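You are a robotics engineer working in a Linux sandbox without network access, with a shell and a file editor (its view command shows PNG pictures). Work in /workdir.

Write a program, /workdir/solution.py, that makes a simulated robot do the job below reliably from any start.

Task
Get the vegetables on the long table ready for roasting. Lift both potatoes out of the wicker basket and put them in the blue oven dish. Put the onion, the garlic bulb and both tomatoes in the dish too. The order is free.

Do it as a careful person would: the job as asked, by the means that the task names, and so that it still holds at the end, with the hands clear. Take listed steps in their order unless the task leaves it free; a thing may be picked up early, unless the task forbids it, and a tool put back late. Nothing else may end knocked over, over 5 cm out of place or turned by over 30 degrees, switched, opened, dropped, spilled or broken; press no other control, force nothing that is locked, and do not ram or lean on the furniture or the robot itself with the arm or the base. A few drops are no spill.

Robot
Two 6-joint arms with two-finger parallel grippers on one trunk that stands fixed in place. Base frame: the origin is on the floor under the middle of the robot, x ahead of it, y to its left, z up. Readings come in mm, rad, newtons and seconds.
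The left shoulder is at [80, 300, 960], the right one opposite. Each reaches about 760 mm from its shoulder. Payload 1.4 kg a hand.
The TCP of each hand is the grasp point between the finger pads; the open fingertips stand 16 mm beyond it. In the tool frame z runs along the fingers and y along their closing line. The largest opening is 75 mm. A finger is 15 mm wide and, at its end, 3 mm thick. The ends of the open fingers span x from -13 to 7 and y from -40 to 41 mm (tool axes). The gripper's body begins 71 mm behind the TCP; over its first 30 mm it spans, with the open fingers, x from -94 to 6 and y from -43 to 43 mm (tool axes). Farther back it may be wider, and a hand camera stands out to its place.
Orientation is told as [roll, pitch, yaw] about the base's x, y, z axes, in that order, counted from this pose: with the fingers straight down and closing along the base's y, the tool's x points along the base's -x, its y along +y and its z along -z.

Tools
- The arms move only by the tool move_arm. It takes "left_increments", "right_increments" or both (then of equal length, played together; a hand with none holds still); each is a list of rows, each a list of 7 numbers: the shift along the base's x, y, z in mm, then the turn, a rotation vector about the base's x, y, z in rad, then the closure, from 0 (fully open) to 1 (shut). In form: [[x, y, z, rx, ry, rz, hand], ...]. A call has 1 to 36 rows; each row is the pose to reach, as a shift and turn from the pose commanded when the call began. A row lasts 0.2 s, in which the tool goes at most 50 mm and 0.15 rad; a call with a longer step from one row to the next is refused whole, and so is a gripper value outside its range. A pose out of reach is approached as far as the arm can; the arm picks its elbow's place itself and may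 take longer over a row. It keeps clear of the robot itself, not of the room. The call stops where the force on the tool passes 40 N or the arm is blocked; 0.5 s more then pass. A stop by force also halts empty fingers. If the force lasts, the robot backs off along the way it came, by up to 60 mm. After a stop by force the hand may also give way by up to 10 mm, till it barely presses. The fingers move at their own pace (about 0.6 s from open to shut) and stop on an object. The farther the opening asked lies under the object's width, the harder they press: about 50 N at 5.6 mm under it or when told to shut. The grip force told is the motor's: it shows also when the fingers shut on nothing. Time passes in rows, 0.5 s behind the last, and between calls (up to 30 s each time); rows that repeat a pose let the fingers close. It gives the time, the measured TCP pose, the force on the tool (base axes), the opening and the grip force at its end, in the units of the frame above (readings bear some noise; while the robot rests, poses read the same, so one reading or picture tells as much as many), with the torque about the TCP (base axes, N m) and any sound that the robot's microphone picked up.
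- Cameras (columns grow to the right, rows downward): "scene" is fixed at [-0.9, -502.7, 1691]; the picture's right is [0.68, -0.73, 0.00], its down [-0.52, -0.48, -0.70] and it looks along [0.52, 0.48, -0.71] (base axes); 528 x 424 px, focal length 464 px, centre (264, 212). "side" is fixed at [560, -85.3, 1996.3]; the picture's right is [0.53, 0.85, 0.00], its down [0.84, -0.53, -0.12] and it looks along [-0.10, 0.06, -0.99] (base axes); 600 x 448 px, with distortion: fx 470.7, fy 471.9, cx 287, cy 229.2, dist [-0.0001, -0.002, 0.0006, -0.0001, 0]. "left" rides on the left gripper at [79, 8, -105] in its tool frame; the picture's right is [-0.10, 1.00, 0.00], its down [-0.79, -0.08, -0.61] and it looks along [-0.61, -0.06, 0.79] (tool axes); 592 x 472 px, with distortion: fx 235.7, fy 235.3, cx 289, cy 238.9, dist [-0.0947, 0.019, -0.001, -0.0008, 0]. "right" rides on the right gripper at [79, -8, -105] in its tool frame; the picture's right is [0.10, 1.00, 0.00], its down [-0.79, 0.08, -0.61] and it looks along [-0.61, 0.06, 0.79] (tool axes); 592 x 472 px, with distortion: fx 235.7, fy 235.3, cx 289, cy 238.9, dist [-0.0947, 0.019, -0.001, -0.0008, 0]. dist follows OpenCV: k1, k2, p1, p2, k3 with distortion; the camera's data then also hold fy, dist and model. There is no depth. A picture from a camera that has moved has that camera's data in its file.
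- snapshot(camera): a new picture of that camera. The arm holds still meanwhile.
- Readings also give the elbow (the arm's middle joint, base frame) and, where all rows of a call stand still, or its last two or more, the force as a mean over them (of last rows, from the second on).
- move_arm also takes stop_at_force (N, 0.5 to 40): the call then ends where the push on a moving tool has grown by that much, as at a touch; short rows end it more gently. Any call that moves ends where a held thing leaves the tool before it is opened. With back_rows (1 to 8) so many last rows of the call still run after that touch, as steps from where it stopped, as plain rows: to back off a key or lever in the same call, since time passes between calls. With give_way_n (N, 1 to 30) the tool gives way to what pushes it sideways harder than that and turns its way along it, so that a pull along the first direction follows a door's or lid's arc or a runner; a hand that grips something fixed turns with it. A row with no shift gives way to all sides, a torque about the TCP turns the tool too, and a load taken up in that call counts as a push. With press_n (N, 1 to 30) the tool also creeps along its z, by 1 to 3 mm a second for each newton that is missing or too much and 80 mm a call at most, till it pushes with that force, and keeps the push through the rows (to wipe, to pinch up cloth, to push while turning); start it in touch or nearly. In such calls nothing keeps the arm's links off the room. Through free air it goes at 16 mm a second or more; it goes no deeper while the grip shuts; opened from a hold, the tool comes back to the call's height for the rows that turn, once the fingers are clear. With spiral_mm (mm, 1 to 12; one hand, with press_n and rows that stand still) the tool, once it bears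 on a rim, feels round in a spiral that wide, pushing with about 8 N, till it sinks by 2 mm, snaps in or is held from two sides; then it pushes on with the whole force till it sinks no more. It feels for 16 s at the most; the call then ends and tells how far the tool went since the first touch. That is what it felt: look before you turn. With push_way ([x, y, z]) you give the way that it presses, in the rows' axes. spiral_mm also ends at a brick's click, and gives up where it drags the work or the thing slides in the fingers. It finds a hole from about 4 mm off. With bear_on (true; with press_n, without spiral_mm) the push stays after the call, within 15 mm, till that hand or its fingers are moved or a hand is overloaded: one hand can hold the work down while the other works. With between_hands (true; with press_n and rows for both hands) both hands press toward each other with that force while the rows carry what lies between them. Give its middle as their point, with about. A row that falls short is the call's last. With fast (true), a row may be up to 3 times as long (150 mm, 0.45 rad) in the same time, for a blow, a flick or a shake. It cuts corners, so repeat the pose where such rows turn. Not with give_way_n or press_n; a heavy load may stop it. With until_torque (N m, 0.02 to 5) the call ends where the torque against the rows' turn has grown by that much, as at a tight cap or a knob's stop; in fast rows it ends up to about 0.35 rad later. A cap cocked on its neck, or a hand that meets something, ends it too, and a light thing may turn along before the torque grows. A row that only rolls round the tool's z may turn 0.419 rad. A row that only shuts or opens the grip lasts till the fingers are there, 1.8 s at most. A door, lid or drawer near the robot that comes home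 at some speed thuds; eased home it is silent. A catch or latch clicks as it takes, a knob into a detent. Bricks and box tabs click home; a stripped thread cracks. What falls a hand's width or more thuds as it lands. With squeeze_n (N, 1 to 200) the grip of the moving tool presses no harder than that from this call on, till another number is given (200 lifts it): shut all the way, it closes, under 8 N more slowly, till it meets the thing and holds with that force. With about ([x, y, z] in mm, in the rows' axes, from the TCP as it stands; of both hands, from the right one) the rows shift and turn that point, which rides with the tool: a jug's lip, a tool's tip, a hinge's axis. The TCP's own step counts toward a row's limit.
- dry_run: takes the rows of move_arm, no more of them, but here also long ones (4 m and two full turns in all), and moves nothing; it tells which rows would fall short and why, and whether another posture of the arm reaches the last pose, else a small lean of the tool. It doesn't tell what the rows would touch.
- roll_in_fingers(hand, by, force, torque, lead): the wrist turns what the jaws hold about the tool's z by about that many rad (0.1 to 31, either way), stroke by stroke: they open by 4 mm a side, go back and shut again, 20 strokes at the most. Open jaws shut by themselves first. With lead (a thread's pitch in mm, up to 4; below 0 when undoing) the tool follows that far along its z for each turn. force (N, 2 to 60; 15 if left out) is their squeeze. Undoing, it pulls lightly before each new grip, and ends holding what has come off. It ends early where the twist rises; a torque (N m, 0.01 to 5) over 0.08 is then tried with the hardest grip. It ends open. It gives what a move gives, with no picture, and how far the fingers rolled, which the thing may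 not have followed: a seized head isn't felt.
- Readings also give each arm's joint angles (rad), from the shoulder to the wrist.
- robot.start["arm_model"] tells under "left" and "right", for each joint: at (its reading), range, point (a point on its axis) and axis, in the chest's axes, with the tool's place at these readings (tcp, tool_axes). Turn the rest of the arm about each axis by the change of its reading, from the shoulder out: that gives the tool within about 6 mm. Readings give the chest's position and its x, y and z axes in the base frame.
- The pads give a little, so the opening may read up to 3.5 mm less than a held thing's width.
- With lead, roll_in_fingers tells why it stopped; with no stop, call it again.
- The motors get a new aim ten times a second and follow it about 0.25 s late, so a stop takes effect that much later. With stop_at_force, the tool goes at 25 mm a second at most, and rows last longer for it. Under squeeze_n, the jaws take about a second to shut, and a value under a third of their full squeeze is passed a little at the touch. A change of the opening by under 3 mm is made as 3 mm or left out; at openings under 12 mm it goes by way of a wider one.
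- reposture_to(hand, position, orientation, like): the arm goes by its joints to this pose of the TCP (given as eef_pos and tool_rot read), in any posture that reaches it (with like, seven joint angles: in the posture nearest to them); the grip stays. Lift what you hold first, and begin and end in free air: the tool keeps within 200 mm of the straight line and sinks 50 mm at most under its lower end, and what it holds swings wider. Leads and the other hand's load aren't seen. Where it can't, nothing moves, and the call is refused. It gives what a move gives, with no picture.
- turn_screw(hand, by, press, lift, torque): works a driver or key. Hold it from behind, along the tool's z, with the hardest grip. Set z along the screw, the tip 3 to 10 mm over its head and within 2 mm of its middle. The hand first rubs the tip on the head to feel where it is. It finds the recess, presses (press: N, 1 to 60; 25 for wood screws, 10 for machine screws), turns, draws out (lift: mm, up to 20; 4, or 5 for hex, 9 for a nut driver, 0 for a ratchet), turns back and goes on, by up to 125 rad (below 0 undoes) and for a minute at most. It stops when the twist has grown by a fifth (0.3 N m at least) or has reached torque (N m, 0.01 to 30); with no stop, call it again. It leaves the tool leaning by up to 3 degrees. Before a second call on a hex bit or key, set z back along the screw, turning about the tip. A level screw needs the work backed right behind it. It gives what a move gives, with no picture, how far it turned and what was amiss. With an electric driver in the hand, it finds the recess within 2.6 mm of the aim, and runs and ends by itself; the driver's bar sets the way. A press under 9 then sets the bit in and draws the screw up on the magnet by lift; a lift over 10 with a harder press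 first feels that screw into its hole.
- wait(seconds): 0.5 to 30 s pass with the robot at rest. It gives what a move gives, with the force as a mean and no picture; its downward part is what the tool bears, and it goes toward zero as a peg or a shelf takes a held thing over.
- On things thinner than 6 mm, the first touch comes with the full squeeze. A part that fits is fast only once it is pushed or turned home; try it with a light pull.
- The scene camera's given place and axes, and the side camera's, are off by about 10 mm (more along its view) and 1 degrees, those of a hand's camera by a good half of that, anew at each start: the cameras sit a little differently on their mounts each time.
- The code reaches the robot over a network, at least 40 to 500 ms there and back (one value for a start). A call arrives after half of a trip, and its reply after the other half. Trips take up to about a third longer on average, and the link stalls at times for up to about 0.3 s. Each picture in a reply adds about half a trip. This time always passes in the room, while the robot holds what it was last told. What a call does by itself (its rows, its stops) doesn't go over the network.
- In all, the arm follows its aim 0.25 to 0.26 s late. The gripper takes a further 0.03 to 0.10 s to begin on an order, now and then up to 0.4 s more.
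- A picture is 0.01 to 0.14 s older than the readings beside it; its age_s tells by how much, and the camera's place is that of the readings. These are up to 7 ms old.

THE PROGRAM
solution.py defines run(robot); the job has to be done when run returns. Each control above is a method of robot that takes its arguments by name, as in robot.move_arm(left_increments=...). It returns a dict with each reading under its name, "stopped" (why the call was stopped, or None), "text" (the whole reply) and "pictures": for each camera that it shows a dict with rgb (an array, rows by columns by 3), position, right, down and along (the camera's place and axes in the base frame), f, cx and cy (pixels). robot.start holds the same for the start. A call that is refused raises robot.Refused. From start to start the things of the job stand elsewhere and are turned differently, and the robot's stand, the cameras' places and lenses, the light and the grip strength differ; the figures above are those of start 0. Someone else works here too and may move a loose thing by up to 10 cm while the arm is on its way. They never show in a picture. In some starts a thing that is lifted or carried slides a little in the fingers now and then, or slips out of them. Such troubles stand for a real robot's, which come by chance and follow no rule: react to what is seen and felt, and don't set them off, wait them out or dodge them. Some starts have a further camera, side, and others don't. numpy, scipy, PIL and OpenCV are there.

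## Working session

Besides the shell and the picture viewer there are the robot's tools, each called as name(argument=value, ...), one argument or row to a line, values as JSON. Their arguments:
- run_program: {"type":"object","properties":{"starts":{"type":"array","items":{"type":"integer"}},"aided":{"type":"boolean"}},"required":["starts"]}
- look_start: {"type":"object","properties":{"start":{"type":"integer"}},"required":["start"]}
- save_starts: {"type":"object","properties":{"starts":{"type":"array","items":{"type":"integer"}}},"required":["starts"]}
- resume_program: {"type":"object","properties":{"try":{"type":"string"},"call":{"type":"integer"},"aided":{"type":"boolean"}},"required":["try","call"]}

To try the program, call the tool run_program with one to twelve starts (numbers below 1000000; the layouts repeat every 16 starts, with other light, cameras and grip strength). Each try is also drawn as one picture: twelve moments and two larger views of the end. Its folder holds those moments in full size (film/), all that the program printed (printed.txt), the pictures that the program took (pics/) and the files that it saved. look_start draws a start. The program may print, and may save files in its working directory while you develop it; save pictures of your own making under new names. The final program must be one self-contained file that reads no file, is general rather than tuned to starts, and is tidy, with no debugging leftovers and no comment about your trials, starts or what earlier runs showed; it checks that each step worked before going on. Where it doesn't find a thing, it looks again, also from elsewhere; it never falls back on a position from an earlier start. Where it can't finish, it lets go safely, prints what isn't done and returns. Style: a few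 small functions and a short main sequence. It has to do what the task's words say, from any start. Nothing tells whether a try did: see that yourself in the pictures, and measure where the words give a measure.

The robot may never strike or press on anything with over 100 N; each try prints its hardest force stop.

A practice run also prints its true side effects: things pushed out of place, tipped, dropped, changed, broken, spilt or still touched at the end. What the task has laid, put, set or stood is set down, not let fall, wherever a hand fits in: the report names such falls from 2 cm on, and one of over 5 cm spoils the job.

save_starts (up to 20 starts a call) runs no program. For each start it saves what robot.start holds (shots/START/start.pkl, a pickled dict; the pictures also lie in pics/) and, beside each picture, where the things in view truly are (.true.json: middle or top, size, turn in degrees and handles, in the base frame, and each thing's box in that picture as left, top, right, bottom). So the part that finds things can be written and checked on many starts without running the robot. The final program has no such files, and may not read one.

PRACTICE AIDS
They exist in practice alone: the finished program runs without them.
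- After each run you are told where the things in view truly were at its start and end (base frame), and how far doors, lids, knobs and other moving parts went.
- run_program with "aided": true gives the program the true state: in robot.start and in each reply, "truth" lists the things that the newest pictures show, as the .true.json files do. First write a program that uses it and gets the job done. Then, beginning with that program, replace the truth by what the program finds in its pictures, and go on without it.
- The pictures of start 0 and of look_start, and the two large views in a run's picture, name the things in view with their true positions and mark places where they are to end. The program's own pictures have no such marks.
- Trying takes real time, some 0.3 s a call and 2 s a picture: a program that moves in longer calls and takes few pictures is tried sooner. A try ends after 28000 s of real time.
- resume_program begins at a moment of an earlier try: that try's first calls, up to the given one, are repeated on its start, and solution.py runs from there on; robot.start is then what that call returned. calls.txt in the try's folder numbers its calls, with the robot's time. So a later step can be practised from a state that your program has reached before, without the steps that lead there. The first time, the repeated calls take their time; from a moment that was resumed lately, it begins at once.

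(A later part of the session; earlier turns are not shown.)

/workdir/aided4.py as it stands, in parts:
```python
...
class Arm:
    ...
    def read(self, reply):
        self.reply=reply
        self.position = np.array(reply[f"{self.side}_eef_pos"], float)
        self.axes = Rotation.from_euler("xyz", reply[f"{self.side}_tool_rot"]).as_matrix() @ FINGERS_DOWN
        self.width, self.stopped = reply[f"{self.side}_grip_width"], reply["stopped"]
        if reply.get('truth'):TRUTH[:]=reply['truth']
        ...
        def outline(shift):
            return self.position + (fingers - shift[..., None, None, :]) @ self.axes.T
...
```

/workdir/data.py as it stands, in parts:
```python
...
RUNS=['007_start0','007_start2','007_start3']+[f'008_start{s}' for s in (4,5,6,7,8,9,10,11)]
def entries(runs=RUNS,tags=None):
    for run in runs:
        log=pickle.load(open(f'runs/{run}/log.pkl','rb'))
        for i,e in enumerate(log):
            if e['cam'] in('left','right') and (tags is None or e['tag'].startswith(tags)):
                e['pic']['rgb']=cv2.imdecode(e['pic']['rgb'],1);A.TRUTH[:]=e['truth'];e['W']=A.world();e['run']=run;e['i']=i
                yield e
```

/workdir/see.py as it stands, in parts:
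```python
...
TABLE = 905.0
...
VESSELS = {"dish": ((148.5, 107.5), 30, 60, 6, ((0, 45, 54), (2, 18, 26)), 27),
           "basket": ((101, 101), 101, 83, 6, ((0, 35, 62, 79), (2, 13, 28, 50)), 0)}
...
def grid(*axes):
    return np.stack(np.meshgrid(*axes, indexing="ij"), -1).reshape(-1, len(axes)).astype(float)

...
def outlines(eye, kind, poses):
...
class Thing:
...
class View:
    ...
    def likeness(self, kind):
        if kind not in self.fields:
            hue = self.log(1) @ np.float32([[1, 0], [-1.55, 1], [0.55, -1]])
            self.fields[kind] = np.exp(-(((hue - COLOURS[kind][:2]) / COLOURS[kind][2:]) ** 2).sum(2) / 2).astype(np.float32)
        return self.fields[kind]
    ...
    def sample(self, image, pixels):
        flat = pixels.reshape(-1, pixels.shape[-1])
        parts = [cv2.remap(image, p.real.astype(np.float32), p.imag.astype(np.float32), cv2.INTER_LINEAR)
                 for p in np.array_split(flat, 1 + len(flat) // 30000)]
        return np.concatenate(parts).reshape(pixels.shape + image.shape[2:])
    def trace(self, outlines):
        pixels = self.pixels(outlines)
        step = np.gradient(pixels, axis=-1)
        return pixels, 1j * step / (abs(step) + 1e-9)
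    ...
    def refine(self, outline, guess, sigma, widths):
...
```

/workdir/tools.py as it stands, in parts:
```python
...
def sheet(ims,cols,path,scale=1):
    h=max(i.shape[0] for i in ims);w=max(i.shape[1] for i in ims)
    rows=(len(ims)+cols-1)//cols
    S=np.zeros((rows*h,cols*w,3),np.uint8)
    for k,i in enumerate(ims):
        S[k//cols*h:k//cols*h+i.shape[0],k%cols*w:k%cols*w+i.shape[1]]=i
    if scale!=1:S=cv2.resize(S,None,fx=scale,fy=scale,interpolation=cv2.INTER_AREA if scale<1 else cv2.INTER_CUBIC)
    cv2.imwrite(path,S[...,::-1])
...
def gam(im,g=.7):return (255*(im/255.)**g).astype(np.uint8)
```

```bash
cd /workdir && cat aided4.py
```

```text
import itertools, pickle
from dataclasses import dataclass

import cv2
import numpy as np
from scipy.optimize import least_squares, minimize
from scipy.spatial.transform import Rotation
np.set_printoptions(precision=1,suppress=True,linewidth=200)

TABLE = 905.0
UP = np.array([0.0, 0.0, 1.0])
RADII = {"potato": (35, 23, 20.5), "onion": (30, 30, 27), "garlic": (24, 24, 16.5), "tomato": (27.5, 27.5, 23)}
VESSELS = {"dish": ((148.5, 107.5), 30, 60, 6, ((0, 45, 54), (2, 18, 26)), 27),
           "basket": ((101, 101), 101, 83, 4, ((0, 35, 62, 79), (2, 13, 28, 50)), 0)}
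FINGERS_DOWN = np.diag([-1.0, 1.0, -1.0])
FINGER_OUTLINE = np.array([(3.5, 60, -41), (3.7, 44.1, -2.3), (3.7, 41.7, 13.7), (3.7, 37.5, 14), (-8.4, 37.5, 13.7), (-44.6, 37.5, -36)])
OPENING = 75.0
SQUEEZE = {"potato": 25, "onion": 25, "garlic": 25, "tomato": 12}
PAD = np.array([-5.0, 0.0, 1.0])
STANCES = np.array(list(itertools.product(range(5, 62, 2), range(-24, 25, 8), range(-72, 73, 12))), float)
RING = np.array([(np.cos(a), np.sin(a), 0) for a in np.arange(48) * np.pi / 24])
LOG=[];TRUTH=[]

def unit(v):
    return v / np.linalg.norm(v, axis=-1, keepdims=True)

def spin(vector):
    return Rotation.from_rotvec(vector).as_matrix()

def grid(*axes):
    return np.array(list(itertools.product(*axes)), float)

@dataclass(eq=False)
class Thing:
    kind: str
    centre: np.ndarray
    yaw: float = 0.0
    score: float = 0.0

    def local(self, points):
        return (points - self.centre) @ spin(self.yaw * UP)

    def beyond_rim(self, points):
        half, corner = VESSELS[self.kind][:2]
        q = abs(self.local(points)[..., :2]) - half + corner
        return np.linalg.norm(np.maximum(q, 0), axis=-1) + np.minimum(q.max(-1), 0) - corner

    def gap(self, points):
        local = self.local(points)
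        if self.kind in RADII:
            return np.linalg.norm(local, axis=-1) * (1 - 1 / (1e-6+np.linalg.norm(local / RADII[self.kind], axis=-1)))
        half, _, height, floor, wall, handle = VESSELS[self.kind]
        beyond, depth = self.beyond_rim(points), -local[..., 2]
        inside = np.minimum(-beyond - np.interp(depth, *wall), height - floor - depth + 3)
        outside = beyond - 3 - handle * (abs(local[..., 1]) < 0.65 * half[1])
        return np.maximum(np.maximum(inside, outside), -depth - 3)

class View:
    def __init__(self, picture, shift=0.0):
        self.picture, self.eye = picture, picture["position"] + shift
        self.axes = np.array([picture["right"], picture["down"], picture["along"]])
        self.fields = {}
    def edges(self, blur):
        if blur not in self.fields:
            log = np.log(cv2.GaussianBlur(self.picture["rgb"].astype(np.float32), (0, 0), blur) + 12)
            tone = log @ np.float32([[1/3, 2, 0], [1/3, -2, 1.5], [1/3, 0, -1.5]])
            slope = (cv2.Sobel(tone, -1, 1, 0) + 1j * cv2.Sobel(tone, -1, 0, 1)) * blur / 8
            power = (abs(slope) ** 2).sum(2)
            field = (slope**2).sum(2) / (power / 2 + cv2.GaussianBlur(power, (0, 0), 3 * blur) + 0.015**2)
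            self.fields[blur] = np.dstack([field.real, field.imag]).astype(np.float32)
        return self.fields[blur]
    def pixels(self, points):
        x, y, z = np.moveaxis((points - self.eye) @ self.axes.T, -1, 0)
        k1, k2, p1, p2, k3 = self.picture.get("dist", np.zeros(5))
        z = np.maximum(z, np.hypot(x, y) / 2.5)
        x, y = x / z, y / z
        r = x * x + y * y
        gain = 1 + r * (k1 + r * (k2 + r * k3))
        x, y = x * gain + 2 * p1 * x * y + p2 * (r + 2 * x * x), y * gain + 2 * p2 * x * y + p1 * (r + 2 * y * y)
        f = self.picture["f"]
        return self.picture["cx"] + f * x + 1j * (self.picture["cy"] + self.picture.get("fy", f) * y)
    def sample(self, image, pixels):
        flat = pixels.reshape(-1, pixels.shape[-1])
        parts = [cv2.remap(image, p.real.astype(np.float32), p.imag.astype(np.float32), cv2.INTER_LINEAR)
                 for p in np.array_split(flat, 1 + len(flat) // 30000)]
        return np.concatenate(parts).reshape(pixels.shape + image.shape[2:])
    def trace(self, outlines):
        pixels = self.pixels(outlines)
        return pixels, 1j * np.exp(1j * np.angle(np.gradient(pixels, axis=-1)))
    def match(self, pixels, normals, blur):
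        edge = self.sample(self.edges(blur), pixels)
        return ((edge[..., 0] + 1j * edge[..., 1]) * normals.conj() ** 2).real
    def refine(self, outline, guess, sigma, widths, blur):
        pose = guess
        for width in widths:
            pixels, normals = self.trace(outline(pose))
            steps = np.linspace(-width, width, 25)
            match = self.match(pixels[..., None] + normals[..., None] * steps, normals[..., None], blur) * np.exp(-(steps / width) ** 2 / 3)
            found, weight = pixels + normals * steps[match.argmax(-1)], np.clip(match.max(-1) - 0.2, 0, 1)
            def misfit(p):
                return np.r_[np.ravel(weight * ((self.pixels(outline(p)) - found) * normals.conj()).real * 3 / width), (p - guess) / sigma]
            pose = least_squares(misfit, pose, loss="soft_l1", x_scale=sigma).x
        return pose, match.max(-1).mean()

def silhouettes(eye, kind, poses):
    shape = spin(poses[..., 3:4] * UP) * RADII[kind] * poses[..., 4, None, None]
    sight = np.linalg.solve(shape, (eye - poses[..., :3])[..., None]).swapaxes(-1, -2)
    far = np.linalg.norm(sight, axis=-1, keepdims=True)
    side = unit(np.cross(sight, (0.01, 0.02, 1)))
    ring = RING[:, :1] * side + RING[:, 1:2] * np.cross(sight / far, side)
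    return poses[..., None, :3] + (sight / far**2 + ring * np.sqrt(np.maximum(1 - far**-2, 0.01))) @ shape.swapaxes(-1, -2)

def polyline(corners, count):
    length = np.r_[0, np.cumsum(np.linalg.norm(np.diff(corners, axis=0), axis=1))]
    return np.stack([np.interp(np.linspace(0, length[-1], count), length, c) for c in corners.T], -1)

def hand_points(opening):
    ribs = [polyline(np.array(rib, float), 11) for rib in (((6, 4, 16), (6, 8, 0), (6, 34, -64)), ((-10, 4, 16), (-20, 7, 0), (-55, 28, -64)))]
    finger = np.r_[ribs[0], ribs[1][::2], [(6, 0, 16)]] + (0, opening / 2, 0)
    stalk = polyline(np.array([(10, 0, -111.0), (70, 0, -111)]), 7)
    camera = polyline(np.array([(70, 0, -112.0), (87, 0, -97), (104, 0, -113)]), 5)
    return np.r_[finger, finger * (1, -1, 1), stalk, camera + (0, 20, 0), camera - (0, 20, 0)]

def crowding(points, margins, obstacles, table):
    gaps = [points[..., 2] - table + 4] + [thing.gap(points) + 4 * (thing.kind in RADII) for thing in obstacles]
    return sum(np.maximum(margins - gap, 0).max(-1) ** 2 for gap in gaps)

def hand_crowding(tcp, axes, opening, obstacles, table):
    hand = hand_points(opening)
    return crowding(tcp[..., None, :] + hand @ axes.swapaxes(-1, -2), 5 + 0.07 * np.linalg.norm(hand, axis=1), obstacles, table)


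class Arm:
    def __init__(self, robot, side):
        self.robot, self.side, self.opening, self.mount = robot, side, OPENING, np.zeros(3)
        self.shoulder = np.array([60.0, 300.0 if side == "left" else -300.0, 960.0])
        self.read(robot.start)
        self.aim, self.aim_axes = self.position, self.axes
    def read(self, reply):
        self.reply=reply
        self.position = np.array(reply[f"{self.side}_eef_pos"], float)
        self.axes = Rotation.from_euler("xyz", reply[f"{self.side}_tool_rot"]).as_matrix() @ FINGERS_DOWN
        self.width, self.stopped = reply[f"{self.side}_grip_width"], reply["stopped"]
        if reply.get('truth'):TRUTH[:]=reply['truth']
    def reaches(self, position, axes, spare=0.0):
        wrist = position + axes @ np.array([-44.0, 0.0, -166.3]) - self.shoulder
        radius = np.linalg.norm(wrist[..., :2], axis=-1)
        lean = np.arctan2((axes[..., :2, 2] * wrist[..., :2]).sum(-1) / radius, -axes[..., 2, 2])
        out, up = radius - 20 - 74 * np.sin(lean), wrist[..., 2] + 74 * np.cos(lean)
        span = np.hypot(out, up)
        forearm = np.arctan2(out, up) + np.arccos(np.clip((span**2 + 252**2 - 264**2) / (2 * 252 * span), -1, 1))
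        return (span < 511 - spare) & (lean + forearm > 1.43 + spare / 200)
    def leaned(self, position, axes):
        hinge = unit(np.cross(position - self.shoulder, UP))
        options = spin(np.radians(np.arange(0, 70, 0.5))[:, None] * hinge) @ axes
        return options[self.reaches(position, options).argmax()]
    def upright(self, point):
        return spin(np.arctan2(*(point - self.shoulder)[1::-1]) * UP) @ FINGERS_DOWN
    def stances(self, point):
        return self.upright(point) @ FINGERS_DOWN @ Rotation.from_euler("YXZ", STANCES * (-1, 1, 1), degrees=True).as_matrix() @ FINGERS_DOWN

    def send(self, rows, **options):
        reply = self.robot.move_arm(**{f"{self.side}_increments": [[*map(float, row), 1 - self.opening / OPENING] for row in rows]}, **options)
        self.read(reply)
        self.aim, self.aim_axes = self.aim + rows[-1][:3], spin(rows[-1][3:]) @ self.aim_axes
        if self.stopped or "out of reach" in reply["text"]:
            print('   !!',self.stopped,[(k,v) for k,v in reply.items() if 'reach' in k])
            self.aim, self.aim_axes = self.position, self.axes
    def glide(self, position, axes, pace):
        shift, turn = position - self.aim, turn_between(self.aim_axes, axes)
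        path = np.array([np.zeros(6)] + [np.r_[u * shift, turn_between(self.aim_axes, self.leaned(self.aim + u * shift, spin(u * turn) @ self.aim_axes))]
                         for u in np.linspace(0, 1, 30)[1:]])
        effort = np.r_[0, np.cumsum(np.linalg.norm(np.diff(path, axis=0) / np.repeat((pace, 0.1), 3), axis=1))]
        marks = np.linspace(0, effort[-1], min(int(effort[-1]) + 2, 37))[1:]
        self.send(np.stack([np.interp(marks, effort, column) for column in path.T], -1))
    def move(self, position, axes=None, tolerance=15.0, pace=30.0):
        axes = self.leaned(position, self.axes if axes is None else axes)
        for i in range(4):
            lag = np.clip(self.aim - self.position, -LAG, LAG) * (i > 0 or np.linalg.norm(position - self.position) < 40)
            twist = np.clip(turn_between(self.axes, self.aim_axes), -0.06, 0.06) * (i > 0)
            self.glide(position + lag, spin(twist) @ axes, pace)
            print('   move',i,position,'err',self.position-position,'lag',self.aim-self.position,'rot',np.degrees(turn_between(axes,self.axes)),'F',self.reply[self.side+'_ft_force'],'w',self.width,'t',self.reply['t'])
            if self.stopped:
                return False
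            if np.linalg.norm(position - self.position) < tolerance:
                return True
        return False
    def grip(self, opening, squeeze=12):
        self.opening = opening
        self.send([np.zeros(6)] * 2, squeeze_n=squeeze)
        print('   grip',opening,self.width,self.reply[self.side+'_grip_force'],self.stopped,self.reply['t'])
    def look(self, tag, camera=None):
        d=self.robot.snapshot(camera=camera or self.side)
        if d.get('truth'):TRUTH[:]=d['truth']
        p=d['pictures'][camera or self.side]
        LOG.append(dict(tag=tag,cam=camera or self.side,pic=p,truth=list(TRUTH),pos=self.position,axes=self.axes,width=self.width,mount=self.mount))
        return View(p, self.axes @ self.mount)
    def calibrate(self, earlier):
        view = self.look('calib')
        view.fields = {blur: np.mean([v.edges(blur) for v in earlier + [view]], 0) for blur in (1, 2)}
        fingers = np.stack([polyline(FINGER_OUTLINE * (1, side, 1), 45) for side in (-1, 1)])
        def outline(shift):
            return self.position + (fingers - shift[..., None, None, :]) @ self.axes.T
        shifts = grid(np.arange(-18, 19, 1.5), np.arange(-18, 19, 1.5), np.arange(-36, 37, 3)) @ view.axes @ self.axes
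        best = shifts[view.match(*view.trace(outline(shifts)), 2).mean((1, 2)).argmax()]
        self.mount, score = view.refine(outline, best, np.full(3, 10.0), (4, 2.5), 1)
        print('mount', self.side, self.mount, score)
    def peer(self, point, tag, hand=1):
        point=np.r_[point[:2],930]
        tilts=grid(range(0,60,2),(-12*hand,),(105*hand,))
        axes=self.upright(point) @ FINGERS_DOWN @ Rotation.from_euler("YXZ", tilts * (-1, 1, 1), degrees=True).as_matrix() @ FINGERS_DOWN
        tcp=point-axes@(np.array([79,0,-105])+310*np.array([-.3,0,.954]))
        i=self.reaches(tcp,axes,10).argmax()
        self.move(tcp[i],axes[i],25);print('  peer',tilts[i],self.reply[self.side+'_joint angles'])
        return self.look(tag)

def awkwardness(axes):
    return 0.3 * STANCES[:, 0] + (STANCES[:, 1] / 8) ** 2 + (STANCES[:, 2] / 25) ** 2 + (axes[:, 2, 1] / 0.12) ** 2

def plan_grasp(arm, target, obstacles, opening):
    axes = arm.stances(target.centre)
    cost = awkwardness(axes) + 1e6 * ~arm.reaches(target.centre - axes @ PAD, axes, 4)
    if target.kind == "potato":
        cost += (axes[:, :, 1] @ spin(target.yaw * UP)[:, 0] / 0.05) ** 2
    keep = np.argsort(cost)[:300]
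    axes, rise = axes[keep], np.array([0.0, 3.0, 6.0])[:, None]
    tcp = target.centre - axes @ PAD + rise[..., None] * UP
    cost = cost[keep] + rise**2 + hand_crowding(tcp, axes, opening, obstacles, TABLE)
    i, j = np.unravel_index(cost.argmin(), cost.shape)
    plan_grasp.info=(STANCES[keep[j]],rise[i,0])
    return cost[i, j], axes[j], (target.centre - tcp[i, j]) @ axes[j]

def plan_release(arm, shape, pad, width, spot, obstacles):
    axes = arm.stances(spot)
    held = axes @ shape
    centre = spot + np.linalg.norm(held[:, 2], axis=1)[:, None] * UP
    tcp = centre - axes @ pad
    cost = awkwardness(axes) + 150 * (1 - unit(held[:, :, 2])[:, 2]) + 1e6 * ~arm.reaches(tcp, axes, 4)
    keep = np.argsort(cost)[:100]
    cost = cost[keep] + hand_crowding(tcp[keep], axes[keep], min(width + 12, OPENING), obstacles, spot[2])
    cost += crowding(centre[keep, None] + RING[::4] @ held[keep].swapaxes(1, 2), 11, obstacles, -np.inf)
    best = keep[cost.argmin()]
    plan_release.info=STANCES[best]
    return cost.min(), tcp[best], axes[best]

def choose_spot(arm, shape, pad, width, dish, obstacles, later):
    spots = dish.centre + grid(range(-96, 97, 16), range(-56, 57, 14), (-54,)) @ spin(dish.yaw * UP).T
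    spots = spots[np.min([t.gap(spots + 24 * UP) for t in obstacles], 0) > 20]
    own = np.array([plan_release(arm, shape, pad, width, s, obstacles)[0] for s in spots])
    blocked = sum(np.maximum(45 - t.gap(spots + 24 * UP), 0) ** 2 / 4 for t in obstacles if t.kind in RADII)
    stretch = lambda a: np.linalg.norm((spots - a.shoulder)[:, :2], axis=1)
    costs = np.array([own - 0.2 * stretch(arm)] + [own if a is arm else blocked + (np.maximum(stretch(a) - 520, 0) / 15) ** 2 for a in later])
    clash = np.maximum(80 - np.linalg.norm(spots[:, None] - spots, axis=-1), 0) ** 2 / 5
    plans = np.random.default_rng(0).integers(len(spots), size=(300, len(costs)))
    for i in list(range(len(costs))) * 4:
        plans[:, i] = (costs[i] + clash[np.delete(plans, i, 1)].sum(1)).argmin(1)
    total = costs[np.arange(len(costs)), plans].sum(1) + clash[plans[:, :, None], plans[:, None]].sum((1, 2)) / 2
    return spots[plans[total.argmin(), 0]]


LAG=np.array([10.,10,25])
def turn_between(first, second):
    return Rotation.from_matrix(second @ first.T).as_rotvec()

def visible(eye, points, vessels):
    seen = np.ones(points.shape[:-1], bool)
    for vessel in vessels:
        rise = np.clip((vessel.centre[2] - points[..., 2:]) / (eye[2] - points[..., 2:]), 0, 1)
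        seen &= (vessel.beyond_rim(points) < 0) == (vessel.beyond_rim(points + rise * (eye - points)) < 0)
    return seen

def track(view, thing, span, vessels):
    z = 933 if thing.kind=='potato' else TABLE+RADII[thing.kind][2]
    poses = np.r_[thing.centre[:2], z, thing.yaw, 1] + grid(*[np.arange(-span, span + 1, 3)] * 2, (0,), (0,), (0,))
    blur = max(1, round(400 / np.linalg.norm(thing.centre - view.eye)))
    outlines=silhouettes(view.eye, thing.kind, poses)
    best = poses[(view.match(*view.trace(outlines), blur)*visible(view.eye,outlines,vessels)).mean(-1).argmax()]
    pose, score = view.refine(lambda p: silhouettes(view.eye, thing.kind, p), best, np.array([15, 15, 3, 0.05, 0.04]), (3 * blur, 2 * blur), max(1,blur//2))
    print('  track', thing.kind, pose[:3], 'scale %.2f'%pose[4], 'shift', pose[:3] - thing.centre, 'score %.2f' % score)
    thing.centre = pose[:3]

def world():
    out=[]
    for t in TRUTH:
        k=[k for k in list(RADII)+list(VESSELS) if k in t['name']]
        if not k: continue
        k=k[0];c=np.array(t['centre'])
        if k in VESSELS:c[2]=TABLE+VESSELS[k][2]
        out.append(Thing(k,c,np.radians(t['yaw'])))
    return out

def run(robot):
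    try: job(robot)
    finally:
        for e in LOG: e['pic']=dict(e['pic'],rgb=cv2.imencode('.png',e['pic']['rgb'])[1])
        pickle.dump(LOG,open('log.pkl','wb'))

def park(a):
    a.move(np.array([380,a.shoulder[1],1150.]),FINGERS_DOWN,25)

def now(t):
    return min([o for o in world() if o.kind==t.kind]or[t],key=lambda o:np.linalg.norm(o.centre-t.centre))

def pick(arm,t,W):
    opening=62 if t.kind=='potato' else OPENING
    obstacles=[o for o in W if o is not t];vessels=[o for o in W if o.kind in VESSELS]
    cost,axes,pad=plan_grasp(arm,t,obstacles,opening);print('  grasp',plan_grasp.info,'%.0f'%cost)
    arm.opening=opening
    for k,(off,tol) in enumerate(((60*UP-70*axes[:,2]+20*UP,15),(65*UP,5))):
        arm.move(t.centre-axes@pad+off,axes,tol)
        v=arm.look(f'pick{k} {t.kind}');n=now(t)
        if np.linalg.norm(n.centre-t.centre)>32:
            print('  MOVED',t.centre,n.centre,k);return
        track(v,t,27 if k==0 else 15,vessels);print('     vs truth',t.centre-n.centre)
    arm.move(t.centre-axes@pad+65*UP,axes,4) if np.linalg.norm((t.centre-axes@pad-arm.position)[:2])>5 else 0
    ok=arm.move(t.centre-axes@pad,axes,4,15)
    v=arm.look(f'pick2 {t.kind}');n=now(t);print('  at grasp',ok,'truth in tool',(n.centre-arm.position)@arm.axes,'pad',pad)
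    if np.linalg.norm(n.centre-t.centre)>30:
        print('  MOVED',t.centre,n.centre,2);return
    shape=arm.axes.T@spin(t.yaw*UP)*RADII[t.kind];pad=(t.centre-arm.position)@arm.axes
    arm.grip(0,SQUEEZE[t.kind])
    if arm.width>25: return shape,pad
    print('  EMPTY')

def place(arm,t,shape,pad,W,later):
    height=1050 if t.kind=='potato' else 1025
    ok=lambda:arm.width>25 and not arm.stopped
    arm.move(np.r_[arm.position[:2],height],tolerance=12)
    if not ok():return
    arm.look('lifted '+t.kind);print('  held truth in tool',(now(Thing(t.kind,arm.position)).centre-arm.position)@arm.axes)
    dish=[o for o in W if o.kind=='dish'][0];obs=[o for o in W if o is not t]
    for again in range(2):
        spot=choose_spot(arm,shape,pad,arm.width+3,dish,obs,later)
        cost,tcp,axes=plan_release(arm,shape,pad,arm.width+3,spot,obs);print('  spot',spot-dish.centre,plan_release.info,'%.0f'%cost)
        arm.move(np.r_[tcp[:2],height],axes,8)
        if not ok():return
        arm.look('hover '+t.kind);n=now(dish);print('  held truth in tool',(now(Thing(t.kind,arm.position)).centre-arm.position)@arm.axes)
        if np.linalg.norm(n.centre-dish.centre)<8:break
        print('  DISH MOVED',dish.centre,n.centre,np.degrees(n.yaw));arm.look('re','scene');W=world();dish=[o for o in W if o.kind=='dish'][0];obs=[o for o in W if np.linalg.norm(o.centre-arm.position)>35]
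    arm.move(tcp+15*UP,axes,6,15)
    if not ok():return
    arm.move(tcp-2*UP,axes,4,8)
    arm.look('down '+t.kind);n=now(Thing(t.kind,arm.position));print('   down err',arm.position-tcp,'truth',n.centre,'vs spot',n.centre-spot,'dish',now(dish).centre-dish.centre)
    arm.grip(min(arm.width+14,OPENING))
    return n

def job(robot):
    L,R=Arm(robot,'left'),Arm(robot,'right')
    for a in (L,R):
        a.move(np.r_[a.position[:2],1040])
    for a in (L,R):
        a.move(np.array([480,a.shoulder[1],1100.]),FINGERS_DOWN);v=a.look('pre');park(a);a.calibrate([View(robot.start['pictures'][a.side]),v])
    near=lambda t:L if t.centre[1]>0 else R
    last=None
    for step in range(12):
        L.look('survey');R.look('survey');L.look('survey','scene');W=world()
        if step==0 or len(W)<8:
            L.look('survey','side');W+=[o for o in world() if all(np.linalg.norm(o.centre-p.centre)>5 for p in W)]
        dish=[t for t in W if t.kind=='dish'][0]
        print('WORLD',[(o.kind,o.centre.round()[:3].tolist()) for o in W])
        if last:print('   rolled',now(last).centre-last.centre)
        todo=[t for t in W if t.kind in RADII and dish.beyond_rim(t.centre)>0 and t.centre[2]>900]
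        if not todo:break
        t=min(todo,key=lambda t:plan_grasp(near(t),t,[o for o in W if o is not t],62 if t.kind=='potato' else 75)[0]+1000*(t.kind=='potato'))
        if step==0 or t.kind=='potato':
            R.peer([o for o in W if o.kind=='basket'][0].centre,'basket',1 if step%2 else -1)
            if step==0:park(R)
        arm=near(t);print('STEP',t.kind,t.centre,'todo',len(todo))
        held=pick(arm,t,W)
        last=place(arm,t,*held,W,[near(o) for o in todo if o is not t]) if held else None
        if held and not last:print('LOST',arm.reply['text'])
        if not last:arm.grip(62 if t.kind=='potato' else OPENING)
        arm.move(np.r_[arm.position[:2],1050]);arm.opening=OPENING
        arm.peer(dish.centre,'dish',1 if step%2 else -1)
        park(arm)
```

```bash
cd /workdir && cat tools.py data.py t18.py t19.py t20.py t21.py
```

```text
import pickle,json,glob,os
import numpy as np, cv2
np.set_printoptions(precision=3,suppress=True,linewidth=200)
def load(s): return pickle.load(open(f'shots/{s}/start.pkl','rb'))
def truth(s):
    out={}
    for f in glob.glob(f'shots/{s}/pics/*.true.json'):
        for t in json.load(open(f))['things']:
            out[(t['name'],tuple(t['centre']))]=t
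    return sorted(out.values(),key=lambda t:t['name'])
def sheet(ims,cols,path,scale=1):
    h=max(i.shape[0] for i in ims);w=max(i.shape[1] for i in ims)
    rows=(len(ims)+cols-1)//cols
    S=np.zeros((rows*h,cols*w,3),np.uint8)
    for k,i in enumerate(ims):
        S[k//cols*h:k//cols*h+i.shape[0],k%cols*w:k%cols*w+i.shape[1]]=i
    if scale!=1:S=cv2.resize(S,None,fx=scale,fy=scale,interpolation=cv2.INTER_AREA if scale<1 else cv2.INTER_CUBIC)
    cv2.imwrite(path,S[...,::-1])
def project(pic,P):
    P=np.asarray(P,float)-pic['position']
    x,y,z=P@pic['right'],P@pic['down'],P@pic['along']
    x,y=x/z,y/z
    k1,k2,p1,p2,k3=pic.get('dist',np.zeros(5));r=x*x+y*y;g=1+k1*r+k2*r*r+k3*r**3
    x,y=x*g+2*p1*x*y+p2*(r+2*x*x),y*g+p1*(r+2*y*y)+2*p2*x*y
    return np.stack([pic['cx']+pic['f']*x,pic['cy']+pic.get('fy',pic['f'])*y],-1)
def patch(pic,c,half=130,n=200):
    c=np.array(c,float);w=c-pic['position'];w/=np.linalg.norm(w)
    u=np.cross(w,[0,0,1.]);u/=np.linalg.norm(u);v=np.cross(w,u)
    s=np.linspace(-half,half,n)
    uv=project(pic,c+s[None,:,None]*u+s[:,None,None]*v).astype(np.float32)
    return cv2.remap(pic['rgb'],uv[...,0],uv[...,1],cv2.INTER_CUBIC)
def chan(im):
    f=cv2.GaussianBlur(im.astype(np.float32),(0,0),1.2)+6
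    l=np.log(f);g=lambda a,lo,hi:np.repeat(np.clip((a-lo)/(hi-lo)*255,0,255).astype(np.uint8)[...,None],3,2)
    return [im,g(l.mean(2),2,5.5),g(l[...,0]-l[...,1],0,1.2),g(l[...,1]-l[...,2],0,1.5)]
def getlog(run):
    log=pickle.load(open(run+'/log.pkl','rb'))
    for e in log:
        if e['pic']['rgb'].ndim<3:e['pic']['rgb']=cv2.imdecode(e['pic']['rgb'],1)
    return log
def dots(im,px,col=(0,255,0),r=1,k=1):
    for q in np.ravel(px):cv2.circle(im,(int(round(q.real*k+(k-1)/2)),int(round(q.imag*k+(k-1)/2))),r,col,-1)
def gam(im,g=.7):return (255*(im/255.)**g).astype(np.uint8)
from tools import *
import aided4 as A
RUNS=['007_start0','007_start2','007_start3']+[f'008_start{s}' for s in (4,5,6,7,8,9,10,11)]
def entries(runs=RUNS,tags=None):
    for run in runs:
        log=pickle.load(open(f'runs/{run}/log.pkl','rb'))
        for i,e in enumerate(log):
            if e['cam'] in('left','right') and (tags is None or e['tag'].startswith(tags)):
                e['pic']['rgb']=cv2.imdecode(e['pic']['rgb'],1);A.TRUTH[:]=e['truth'];e['W']=A.world();e['run']=run;e['i']=i
                yield e
from data import *
import see,time,sys
from see import *
np.set_printoptions(precision=2,suppress=True,linewidth=200)
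res=[];ims=[]
for e in entries(RUNS[int(sys.argv[1])::2],tags=('survey','dish','basket')):
    if e['tag']=='survey' and e['i']%3:continue
    v=View(e['pic'],e['axes']@e['mount'])
    for t in e['W']:
        if t.kind not in VESSELS:continue
        if t.kind=='basket' and (e['cam']=='left' or e['tag']=='dish') or t.kind=='dish' and e['tag']=='basket':continue
        t0=time.time();f=find_vessel(v,t.kind,t.centre+np.random.uniform(-50,50,3),(100,100))
        err=np.r_[f.centre-t.centre,np.degrees((f.pose[3]-t.yaw+np.pi/2)%np.pi-np.pi/2)*(t.kind=='dish'),np.degrees(f.pose[4:6])]
        res.append((e['run'],e['i'],e['tag'],e['cam'],t.kind,f.score,err,time.time()-t0,f.pose))
pickle.dump(res,open(f'ves{sys.argv[1]}.pkl','wb'))
import pickle,numpy as np
np.set_printoptions(precision=2,suppress=True,linewidth=200)
R=pickle.load(open('ves0.pkl','rb'))+pickle.load(open('ves1.pkl','rb'))
for key in sorted({r[2:5] for r in R}):
    r=[x for x in R if x[2:5]==key];E=np.array([x[6] for x in r])
    print(key,len(r),'score',np.percentile([x[5] for x in r],[0,10,50]),'rms',np.sqrt((E**2).mean(0)),'max',abs(E).max(0),'%.1fs'%np.mean([x[7] for x in r]))
for r in sorted(R,key=lambda r:r[5])[:12]:print(r[:5],'%.2f'%r[5],r[6])
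from data import *
from see import *
R=pickle.load(open('ves0.pkl','rb'))+pickle.load(open('ves1.pkl','rb'))
pick=sorted(R,key=lambda r:r[5])[:5]+sorted([r for r in R if r[4]=='basket'],key=lambda r:-abs(r[6][4:]).max())[:3]+sorted([r for r in R if r[4]=='dish'],key=lambda r:-abs(r[6][3]))[:2]+sorted([r for r in R if r[4]=='dish'],key=lambda r:-abs(r[6][4:]).max())[:2]
ims=[]
for r in pick:
    e=getlog('runs/'+r[0])[r[1]];v=View(e['pic'],e['axes']@e['mount']);im=gam(e['pic']['rgb'],.8)
    dots(im,v.pixels(outlines(v.eye,r[4],r[8])),r=2);cv2.putText(im,'%s %d %.2f'%(r[0],r[1],r[5]),(5,15),0,.6,(255,255,0),2);ims.append(im[:380])
sheet(ims,4,'v/a.png',.75)
from data import *
from see import *
R=pickle.load(open('ves0.pkl','rb'))+pickle.load(open('ves1.pkl','rb'))
ims=[]
for kind in('dish','basket'):
 for r in sorted([r for r in R if r[4]==kind and r[2]==kind],key=lambda r:-r[5])[:12:3]:
    e=getlog('runs/'+r[0])[r[1]];v=View(e['pic'],e['axes']@e['mount']);t=Thing(kind,r[8])
    g=grid(np.arange(-140,140,.7),np.arange(-200,200,.7),[0])[:,[1,0,2]];px=v.pixels(t.centre+g@t.axes.T).reshape(400,-1)
    im=v.sample(gam(e['pic']['rgb'],.8),px).copy()
    for p in RIMS[kind]:cv2.circle(im,(int((p[0]+200)/.7),int((p[1]+140)/.7)),1,(0,255,0),-1)
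    ims.append(im)
sheet(ims,4,'v/a.png',.8)
```

```bash
cd /workdir && cat > t22.py <<'E'
from data import *
ims=[]
for e in entries(['008_start6'],tags=('survey','dish','basket','pick','hover','lifted','down')):
    im=gam(e['pic']['rgb'],.8).copy();cv2.putText(im,'%d %s %s'%(e['i'],e['tag'],e['cam']),(5,20),0,.7,(255,255,0),2);ims.append(im)
print(len(ims))
sheet(ims[:12],4,'v/a.png',.75)
sheet(ims[-12:],4,'v/b.png',.75)
E
python t22.py
```

```text
59
```

View /workdir/v/a.png

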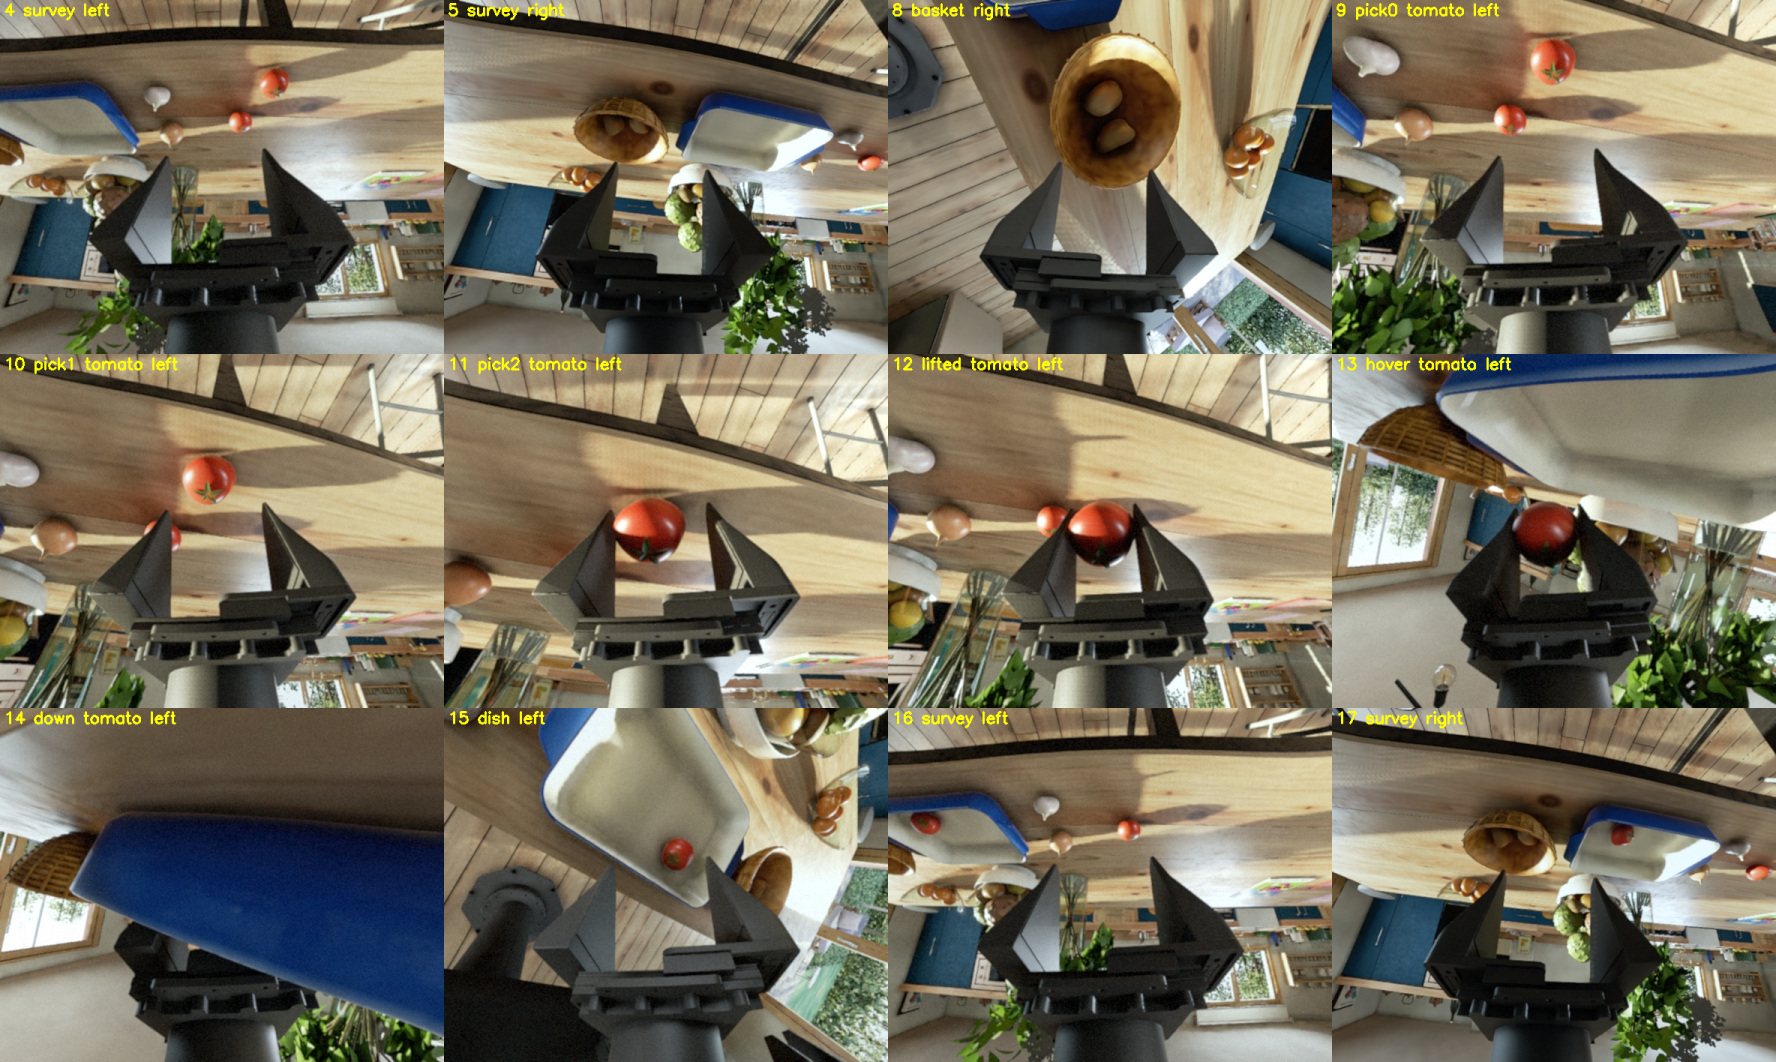

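View /workdir/v/b.png

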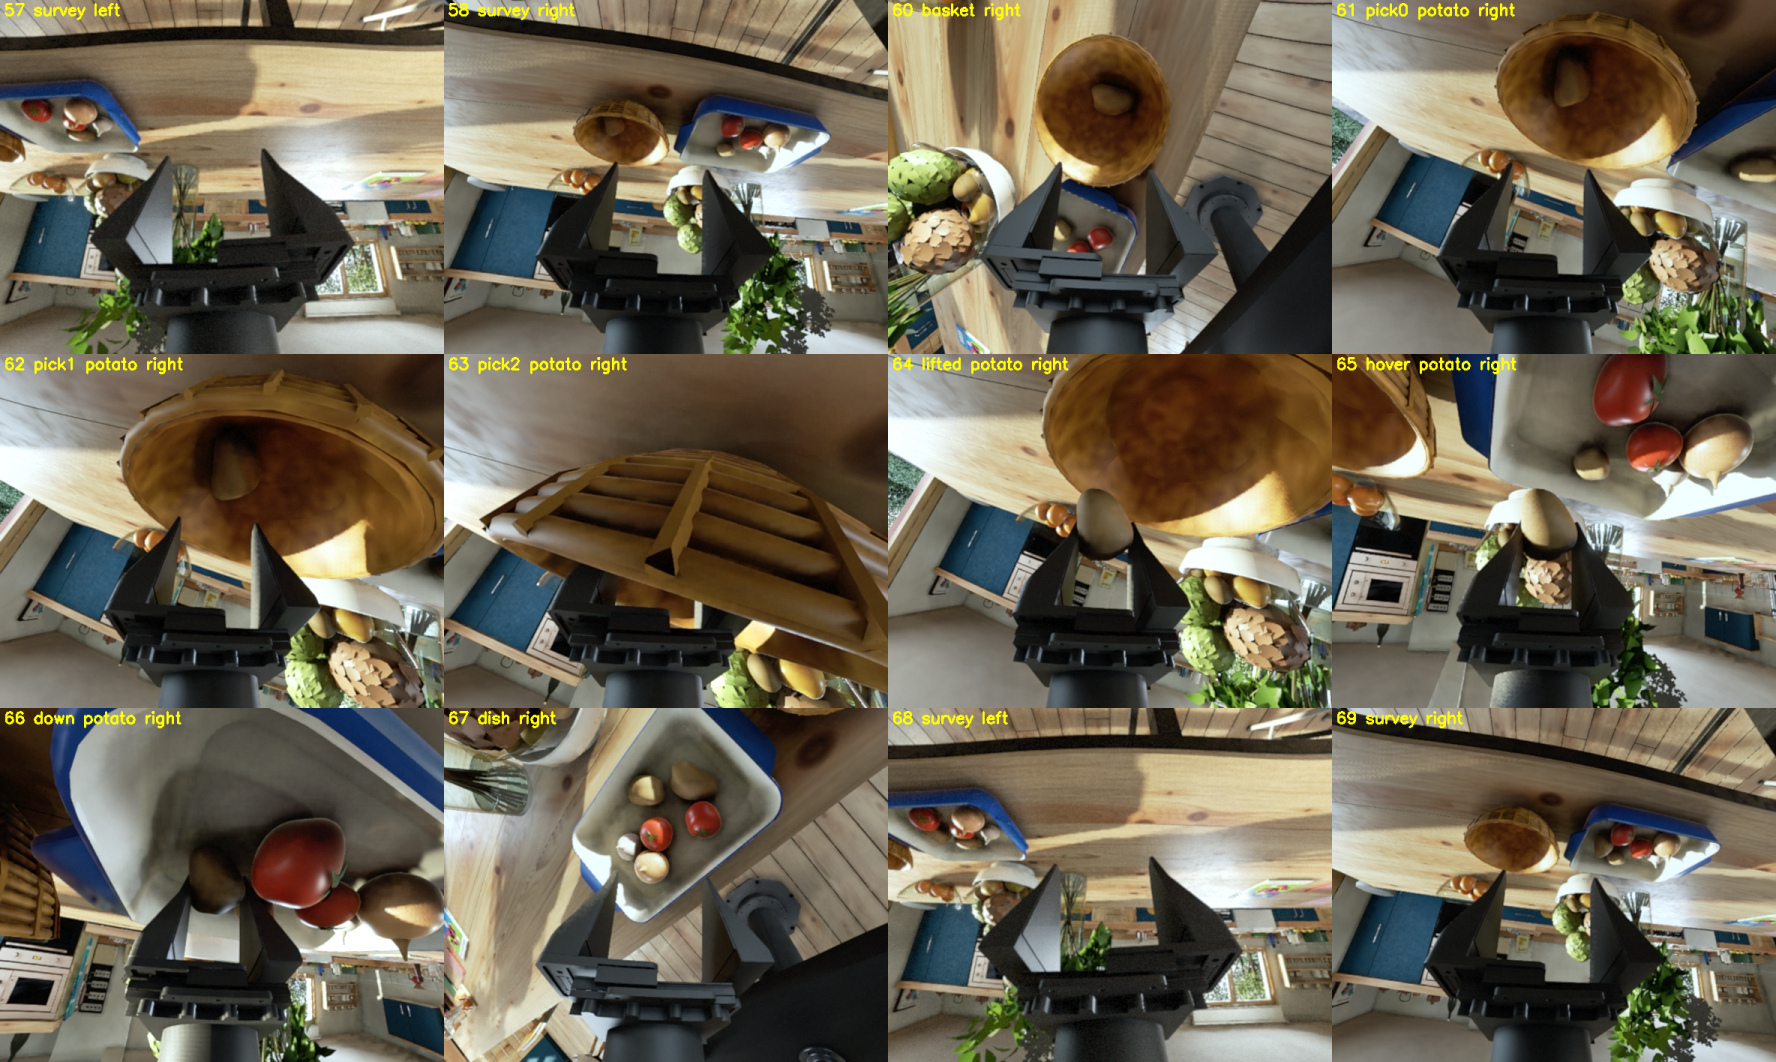

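```bash
cd /workdir && python - <<'E'
s=open('see.py').read()
a=s.index('    def refine(');
s=s[:a]+'''    def refine(self, outline, guesses, sigma, widths, seen=1.0):
        poses = guesses
        for width in widths:
            pixels, normals = self.trace(outline(poses))
            steps = np.linspace(-1, 1, 19)
            match = self.match(pixels[..., None] + normals[..., None] * steps * width, normals[..., None], max(1, width // 3))
            match *= np.exp(-steps**2 / 3)
            offset, weight = 3 * steps[match.argmax(-1)], np.clip(match.max(-1) * seen - 0.2, 0, 1) ** 2
            slopes = np.stack([((self.pixels(outline(poses + s / 100)) - pixels) * normals.conj()).real for s in np.diag(sigma)], 1) * 300 / width
            change = np.zeros_like(poses)
            for _ in range(5):
                pull = slopes * (weight / (1 + (offset - np.einsum("nk,nkm->nm", change, slopes)) ** 2))[:, None]
                change = np.linalg.solve(pull @ slopes.swapaxes(1, 2) + np.eye(len(sigma)), pull @ offset[..., None] - ((poses - guesses) / sigma)[..., None])[..., 0]
            poses = poses + change * sigma
        return poses

def peaks(poses, scores, apart, count):
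    chosen = []
    while len(chosen) < count and scores.max() > -9:
        chosen.append(poses[scores.argmax()])
        scores = np.where((abs(poses - chosen[-1])[:, :4] < apart).all(1), -9, scores)
    return np.array(chosen)

def rim_scores(view, kind, poses, blur):
    pixels, normals = view.trace(outlines(view.eye, kind, poses))
    normals *= np.sign((normals.conj() * (pixels - pixels.mean(-1, keepdims=True))).real.sum(-1, keepdims=True))
    outer, inner = (view.sample(view.likeness(kind), pixels + side * normals * (3 + blur)) for side in (1, -1))
    return (view.match(pixels, normals, blur) + (outer - inner) * (CW if kind == "dish" else -CW)).mean(-1)
CW=.6
def find_vessel(view, kind, around, span):
    yaws = np.arange(0, np.pi, 0.13) if kind == "dish" else [0]
    poses = grid(*[np.arange(a - s, a + s, 14) for a, s in zip(around, span)], [TABLE + VESSELS[kind][2]], yaws, [0], [0], [1])
    poses = peaks(poses, rim_scores(view, kind, poses, 5), (20, 20, 1, 0.2), 60)
    sigma = np.array([25, 25, 15, 0.15 if kind == "dish" else 1e-3, 0.06, 0.06, 1e-3])
    poses = view.refine(lambda p: outlines(view.eye, kind, p), poses, sigma, (21, 15, 15, 9, 9, 5, 3))
    scores = rim_scores(view, kind, poses, 1)
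    return Thing(kind, poses[scores.argmax()], scores.max())
'''
s=s.replace('from scipy.optimize import least_squares\n','')
open('see.py','w').write(s)
E
cat > t23.py <<'E'
from data import *
from see import *
ims=[]
for e in entries(RUNS[3:],tags=('survey','dish','basket')):
    if e['i'] in (5,8) or (e['tag']=='dish' and e['i']<17):
        v=View(e['pic']);k='dish' if e['tag']=='dish' else 'basket'
        im=gam(e['pic']['rgb'],.8);L=np.dstack([v.likeness('basket'),v.likeness('basket')*.5,v.likeness('dish')])
        ims+=[im[:330],(L*255).astype(np.uint8)[:330]]
sheet(ims,6,'v/a.png',.5)
E
export OMP_NUM_THREADS=1; python t23.py; (python t18.py 0 & python t18.py 1; wait); python t19.py
```

```text
('basket', 'right', 'basket') 25 score [0.96 0.98 1.05] rms [ 5.28  5.46 14.23  0.    2.11  1.91] max [ 9.33 11.87 28.5   0.    5.    4.94] 0.3s
('dish', 'left', 'dish') 41 score [0.56 0.58 0.79] rms [11.26  9.52 12.01  2.06  2.22  2.63] max [59.05 33.41 26.98  4.14  5.62  6.03] 0.4s
('dish', 'right', 'dish') 20 score [0.68 0.7  0.85] rms [ 6.84 13.1   8.84  2.04  1.28  2.15] max [22.03 44.03 14.95  3.18  2.94  5.74] 0.4s
('survey', 'left', 'dish') 22 score [0.64 0.76 0.82] rms [34.28 11.8  11.47 26.56  2.33  1.9 ] max [102.07  20.56  20.01  89.64   4.8    3.99] 0.4s
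('survey', 'right', 'basket') 26 score [0.77 0.8  0.87] rms [24.53 15.87 18.16  0.    2.49  3.17] max [77.32 48.74 41.41  0.    7.26  6.66] 0.1s
('survey', 'right', 'dish') 26 score [0.66 0.67 0.83] rms [13.62 13.91  9.41  2.21  2.06  2.74] max [30.94 40.39 20.34  6.61  5.55  4.76] 0.4s
('008_start9', 45, 'dish', 'left', 'dish') 0.56 [-2.47 17.28  9.16 -0.59  1.93  5.25]
('008_start7', 45, 'dish', 'left', 'dish') 0.57 [59.05  3.39 -8.59  3.35 -3.29 -0.84]
('008_start4', 25, 'dish', 'left', 'dish') 0.58 [-30.17  -4.48   1.08   2.02   2.52  -0.68]
('008_start7', 25, 'dish', 'left', 'dish') 0.58 [ 8.75 -5.36 -1.76  3.01  0.58 -1.89]
('008_start9', 25, 'dish', 'left', 'dish') 0.58 [  2.83  33.41 -14.46  -0.66   1.65  -3.53]
('008_start8', 57, 'survey', 'left', 'dish') 0.64 [-28.52  19.27  10.97   5.67   2.89  -1.77]
('008_start11', 25, 'dish', 'left', 'dish') 0.66 [-1.08 -7.76 14.73 -1.74 -0.3  -5.99]
('008_start11', 45, 'dish', 'left', 'dish') 0.66 [-0.88 -7.88 14.97 -1.74 -0.3  -6.03]
('007_start3', 51, 'survey', 'right', 'dish') 0.66 [ 7.96  6.86 -4.85  1.18  4.2   3.04]
('008_start4', 69, 'survey', 'right', 'dish') 0.67 [-19.84  -6.87  -2.47   1.76  -2.35   1.02]
('008_start4', 27, 'survey', 'right', 'dish') 0.67 [-20.95  -7.17  -3.87   2.31  -2.07   0.9 ]
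('008_start5', 41, 'dish', 'left', 'dish') 0.67 [-5.89  5.   -9.34  2.19 -3.05  2.76]
```

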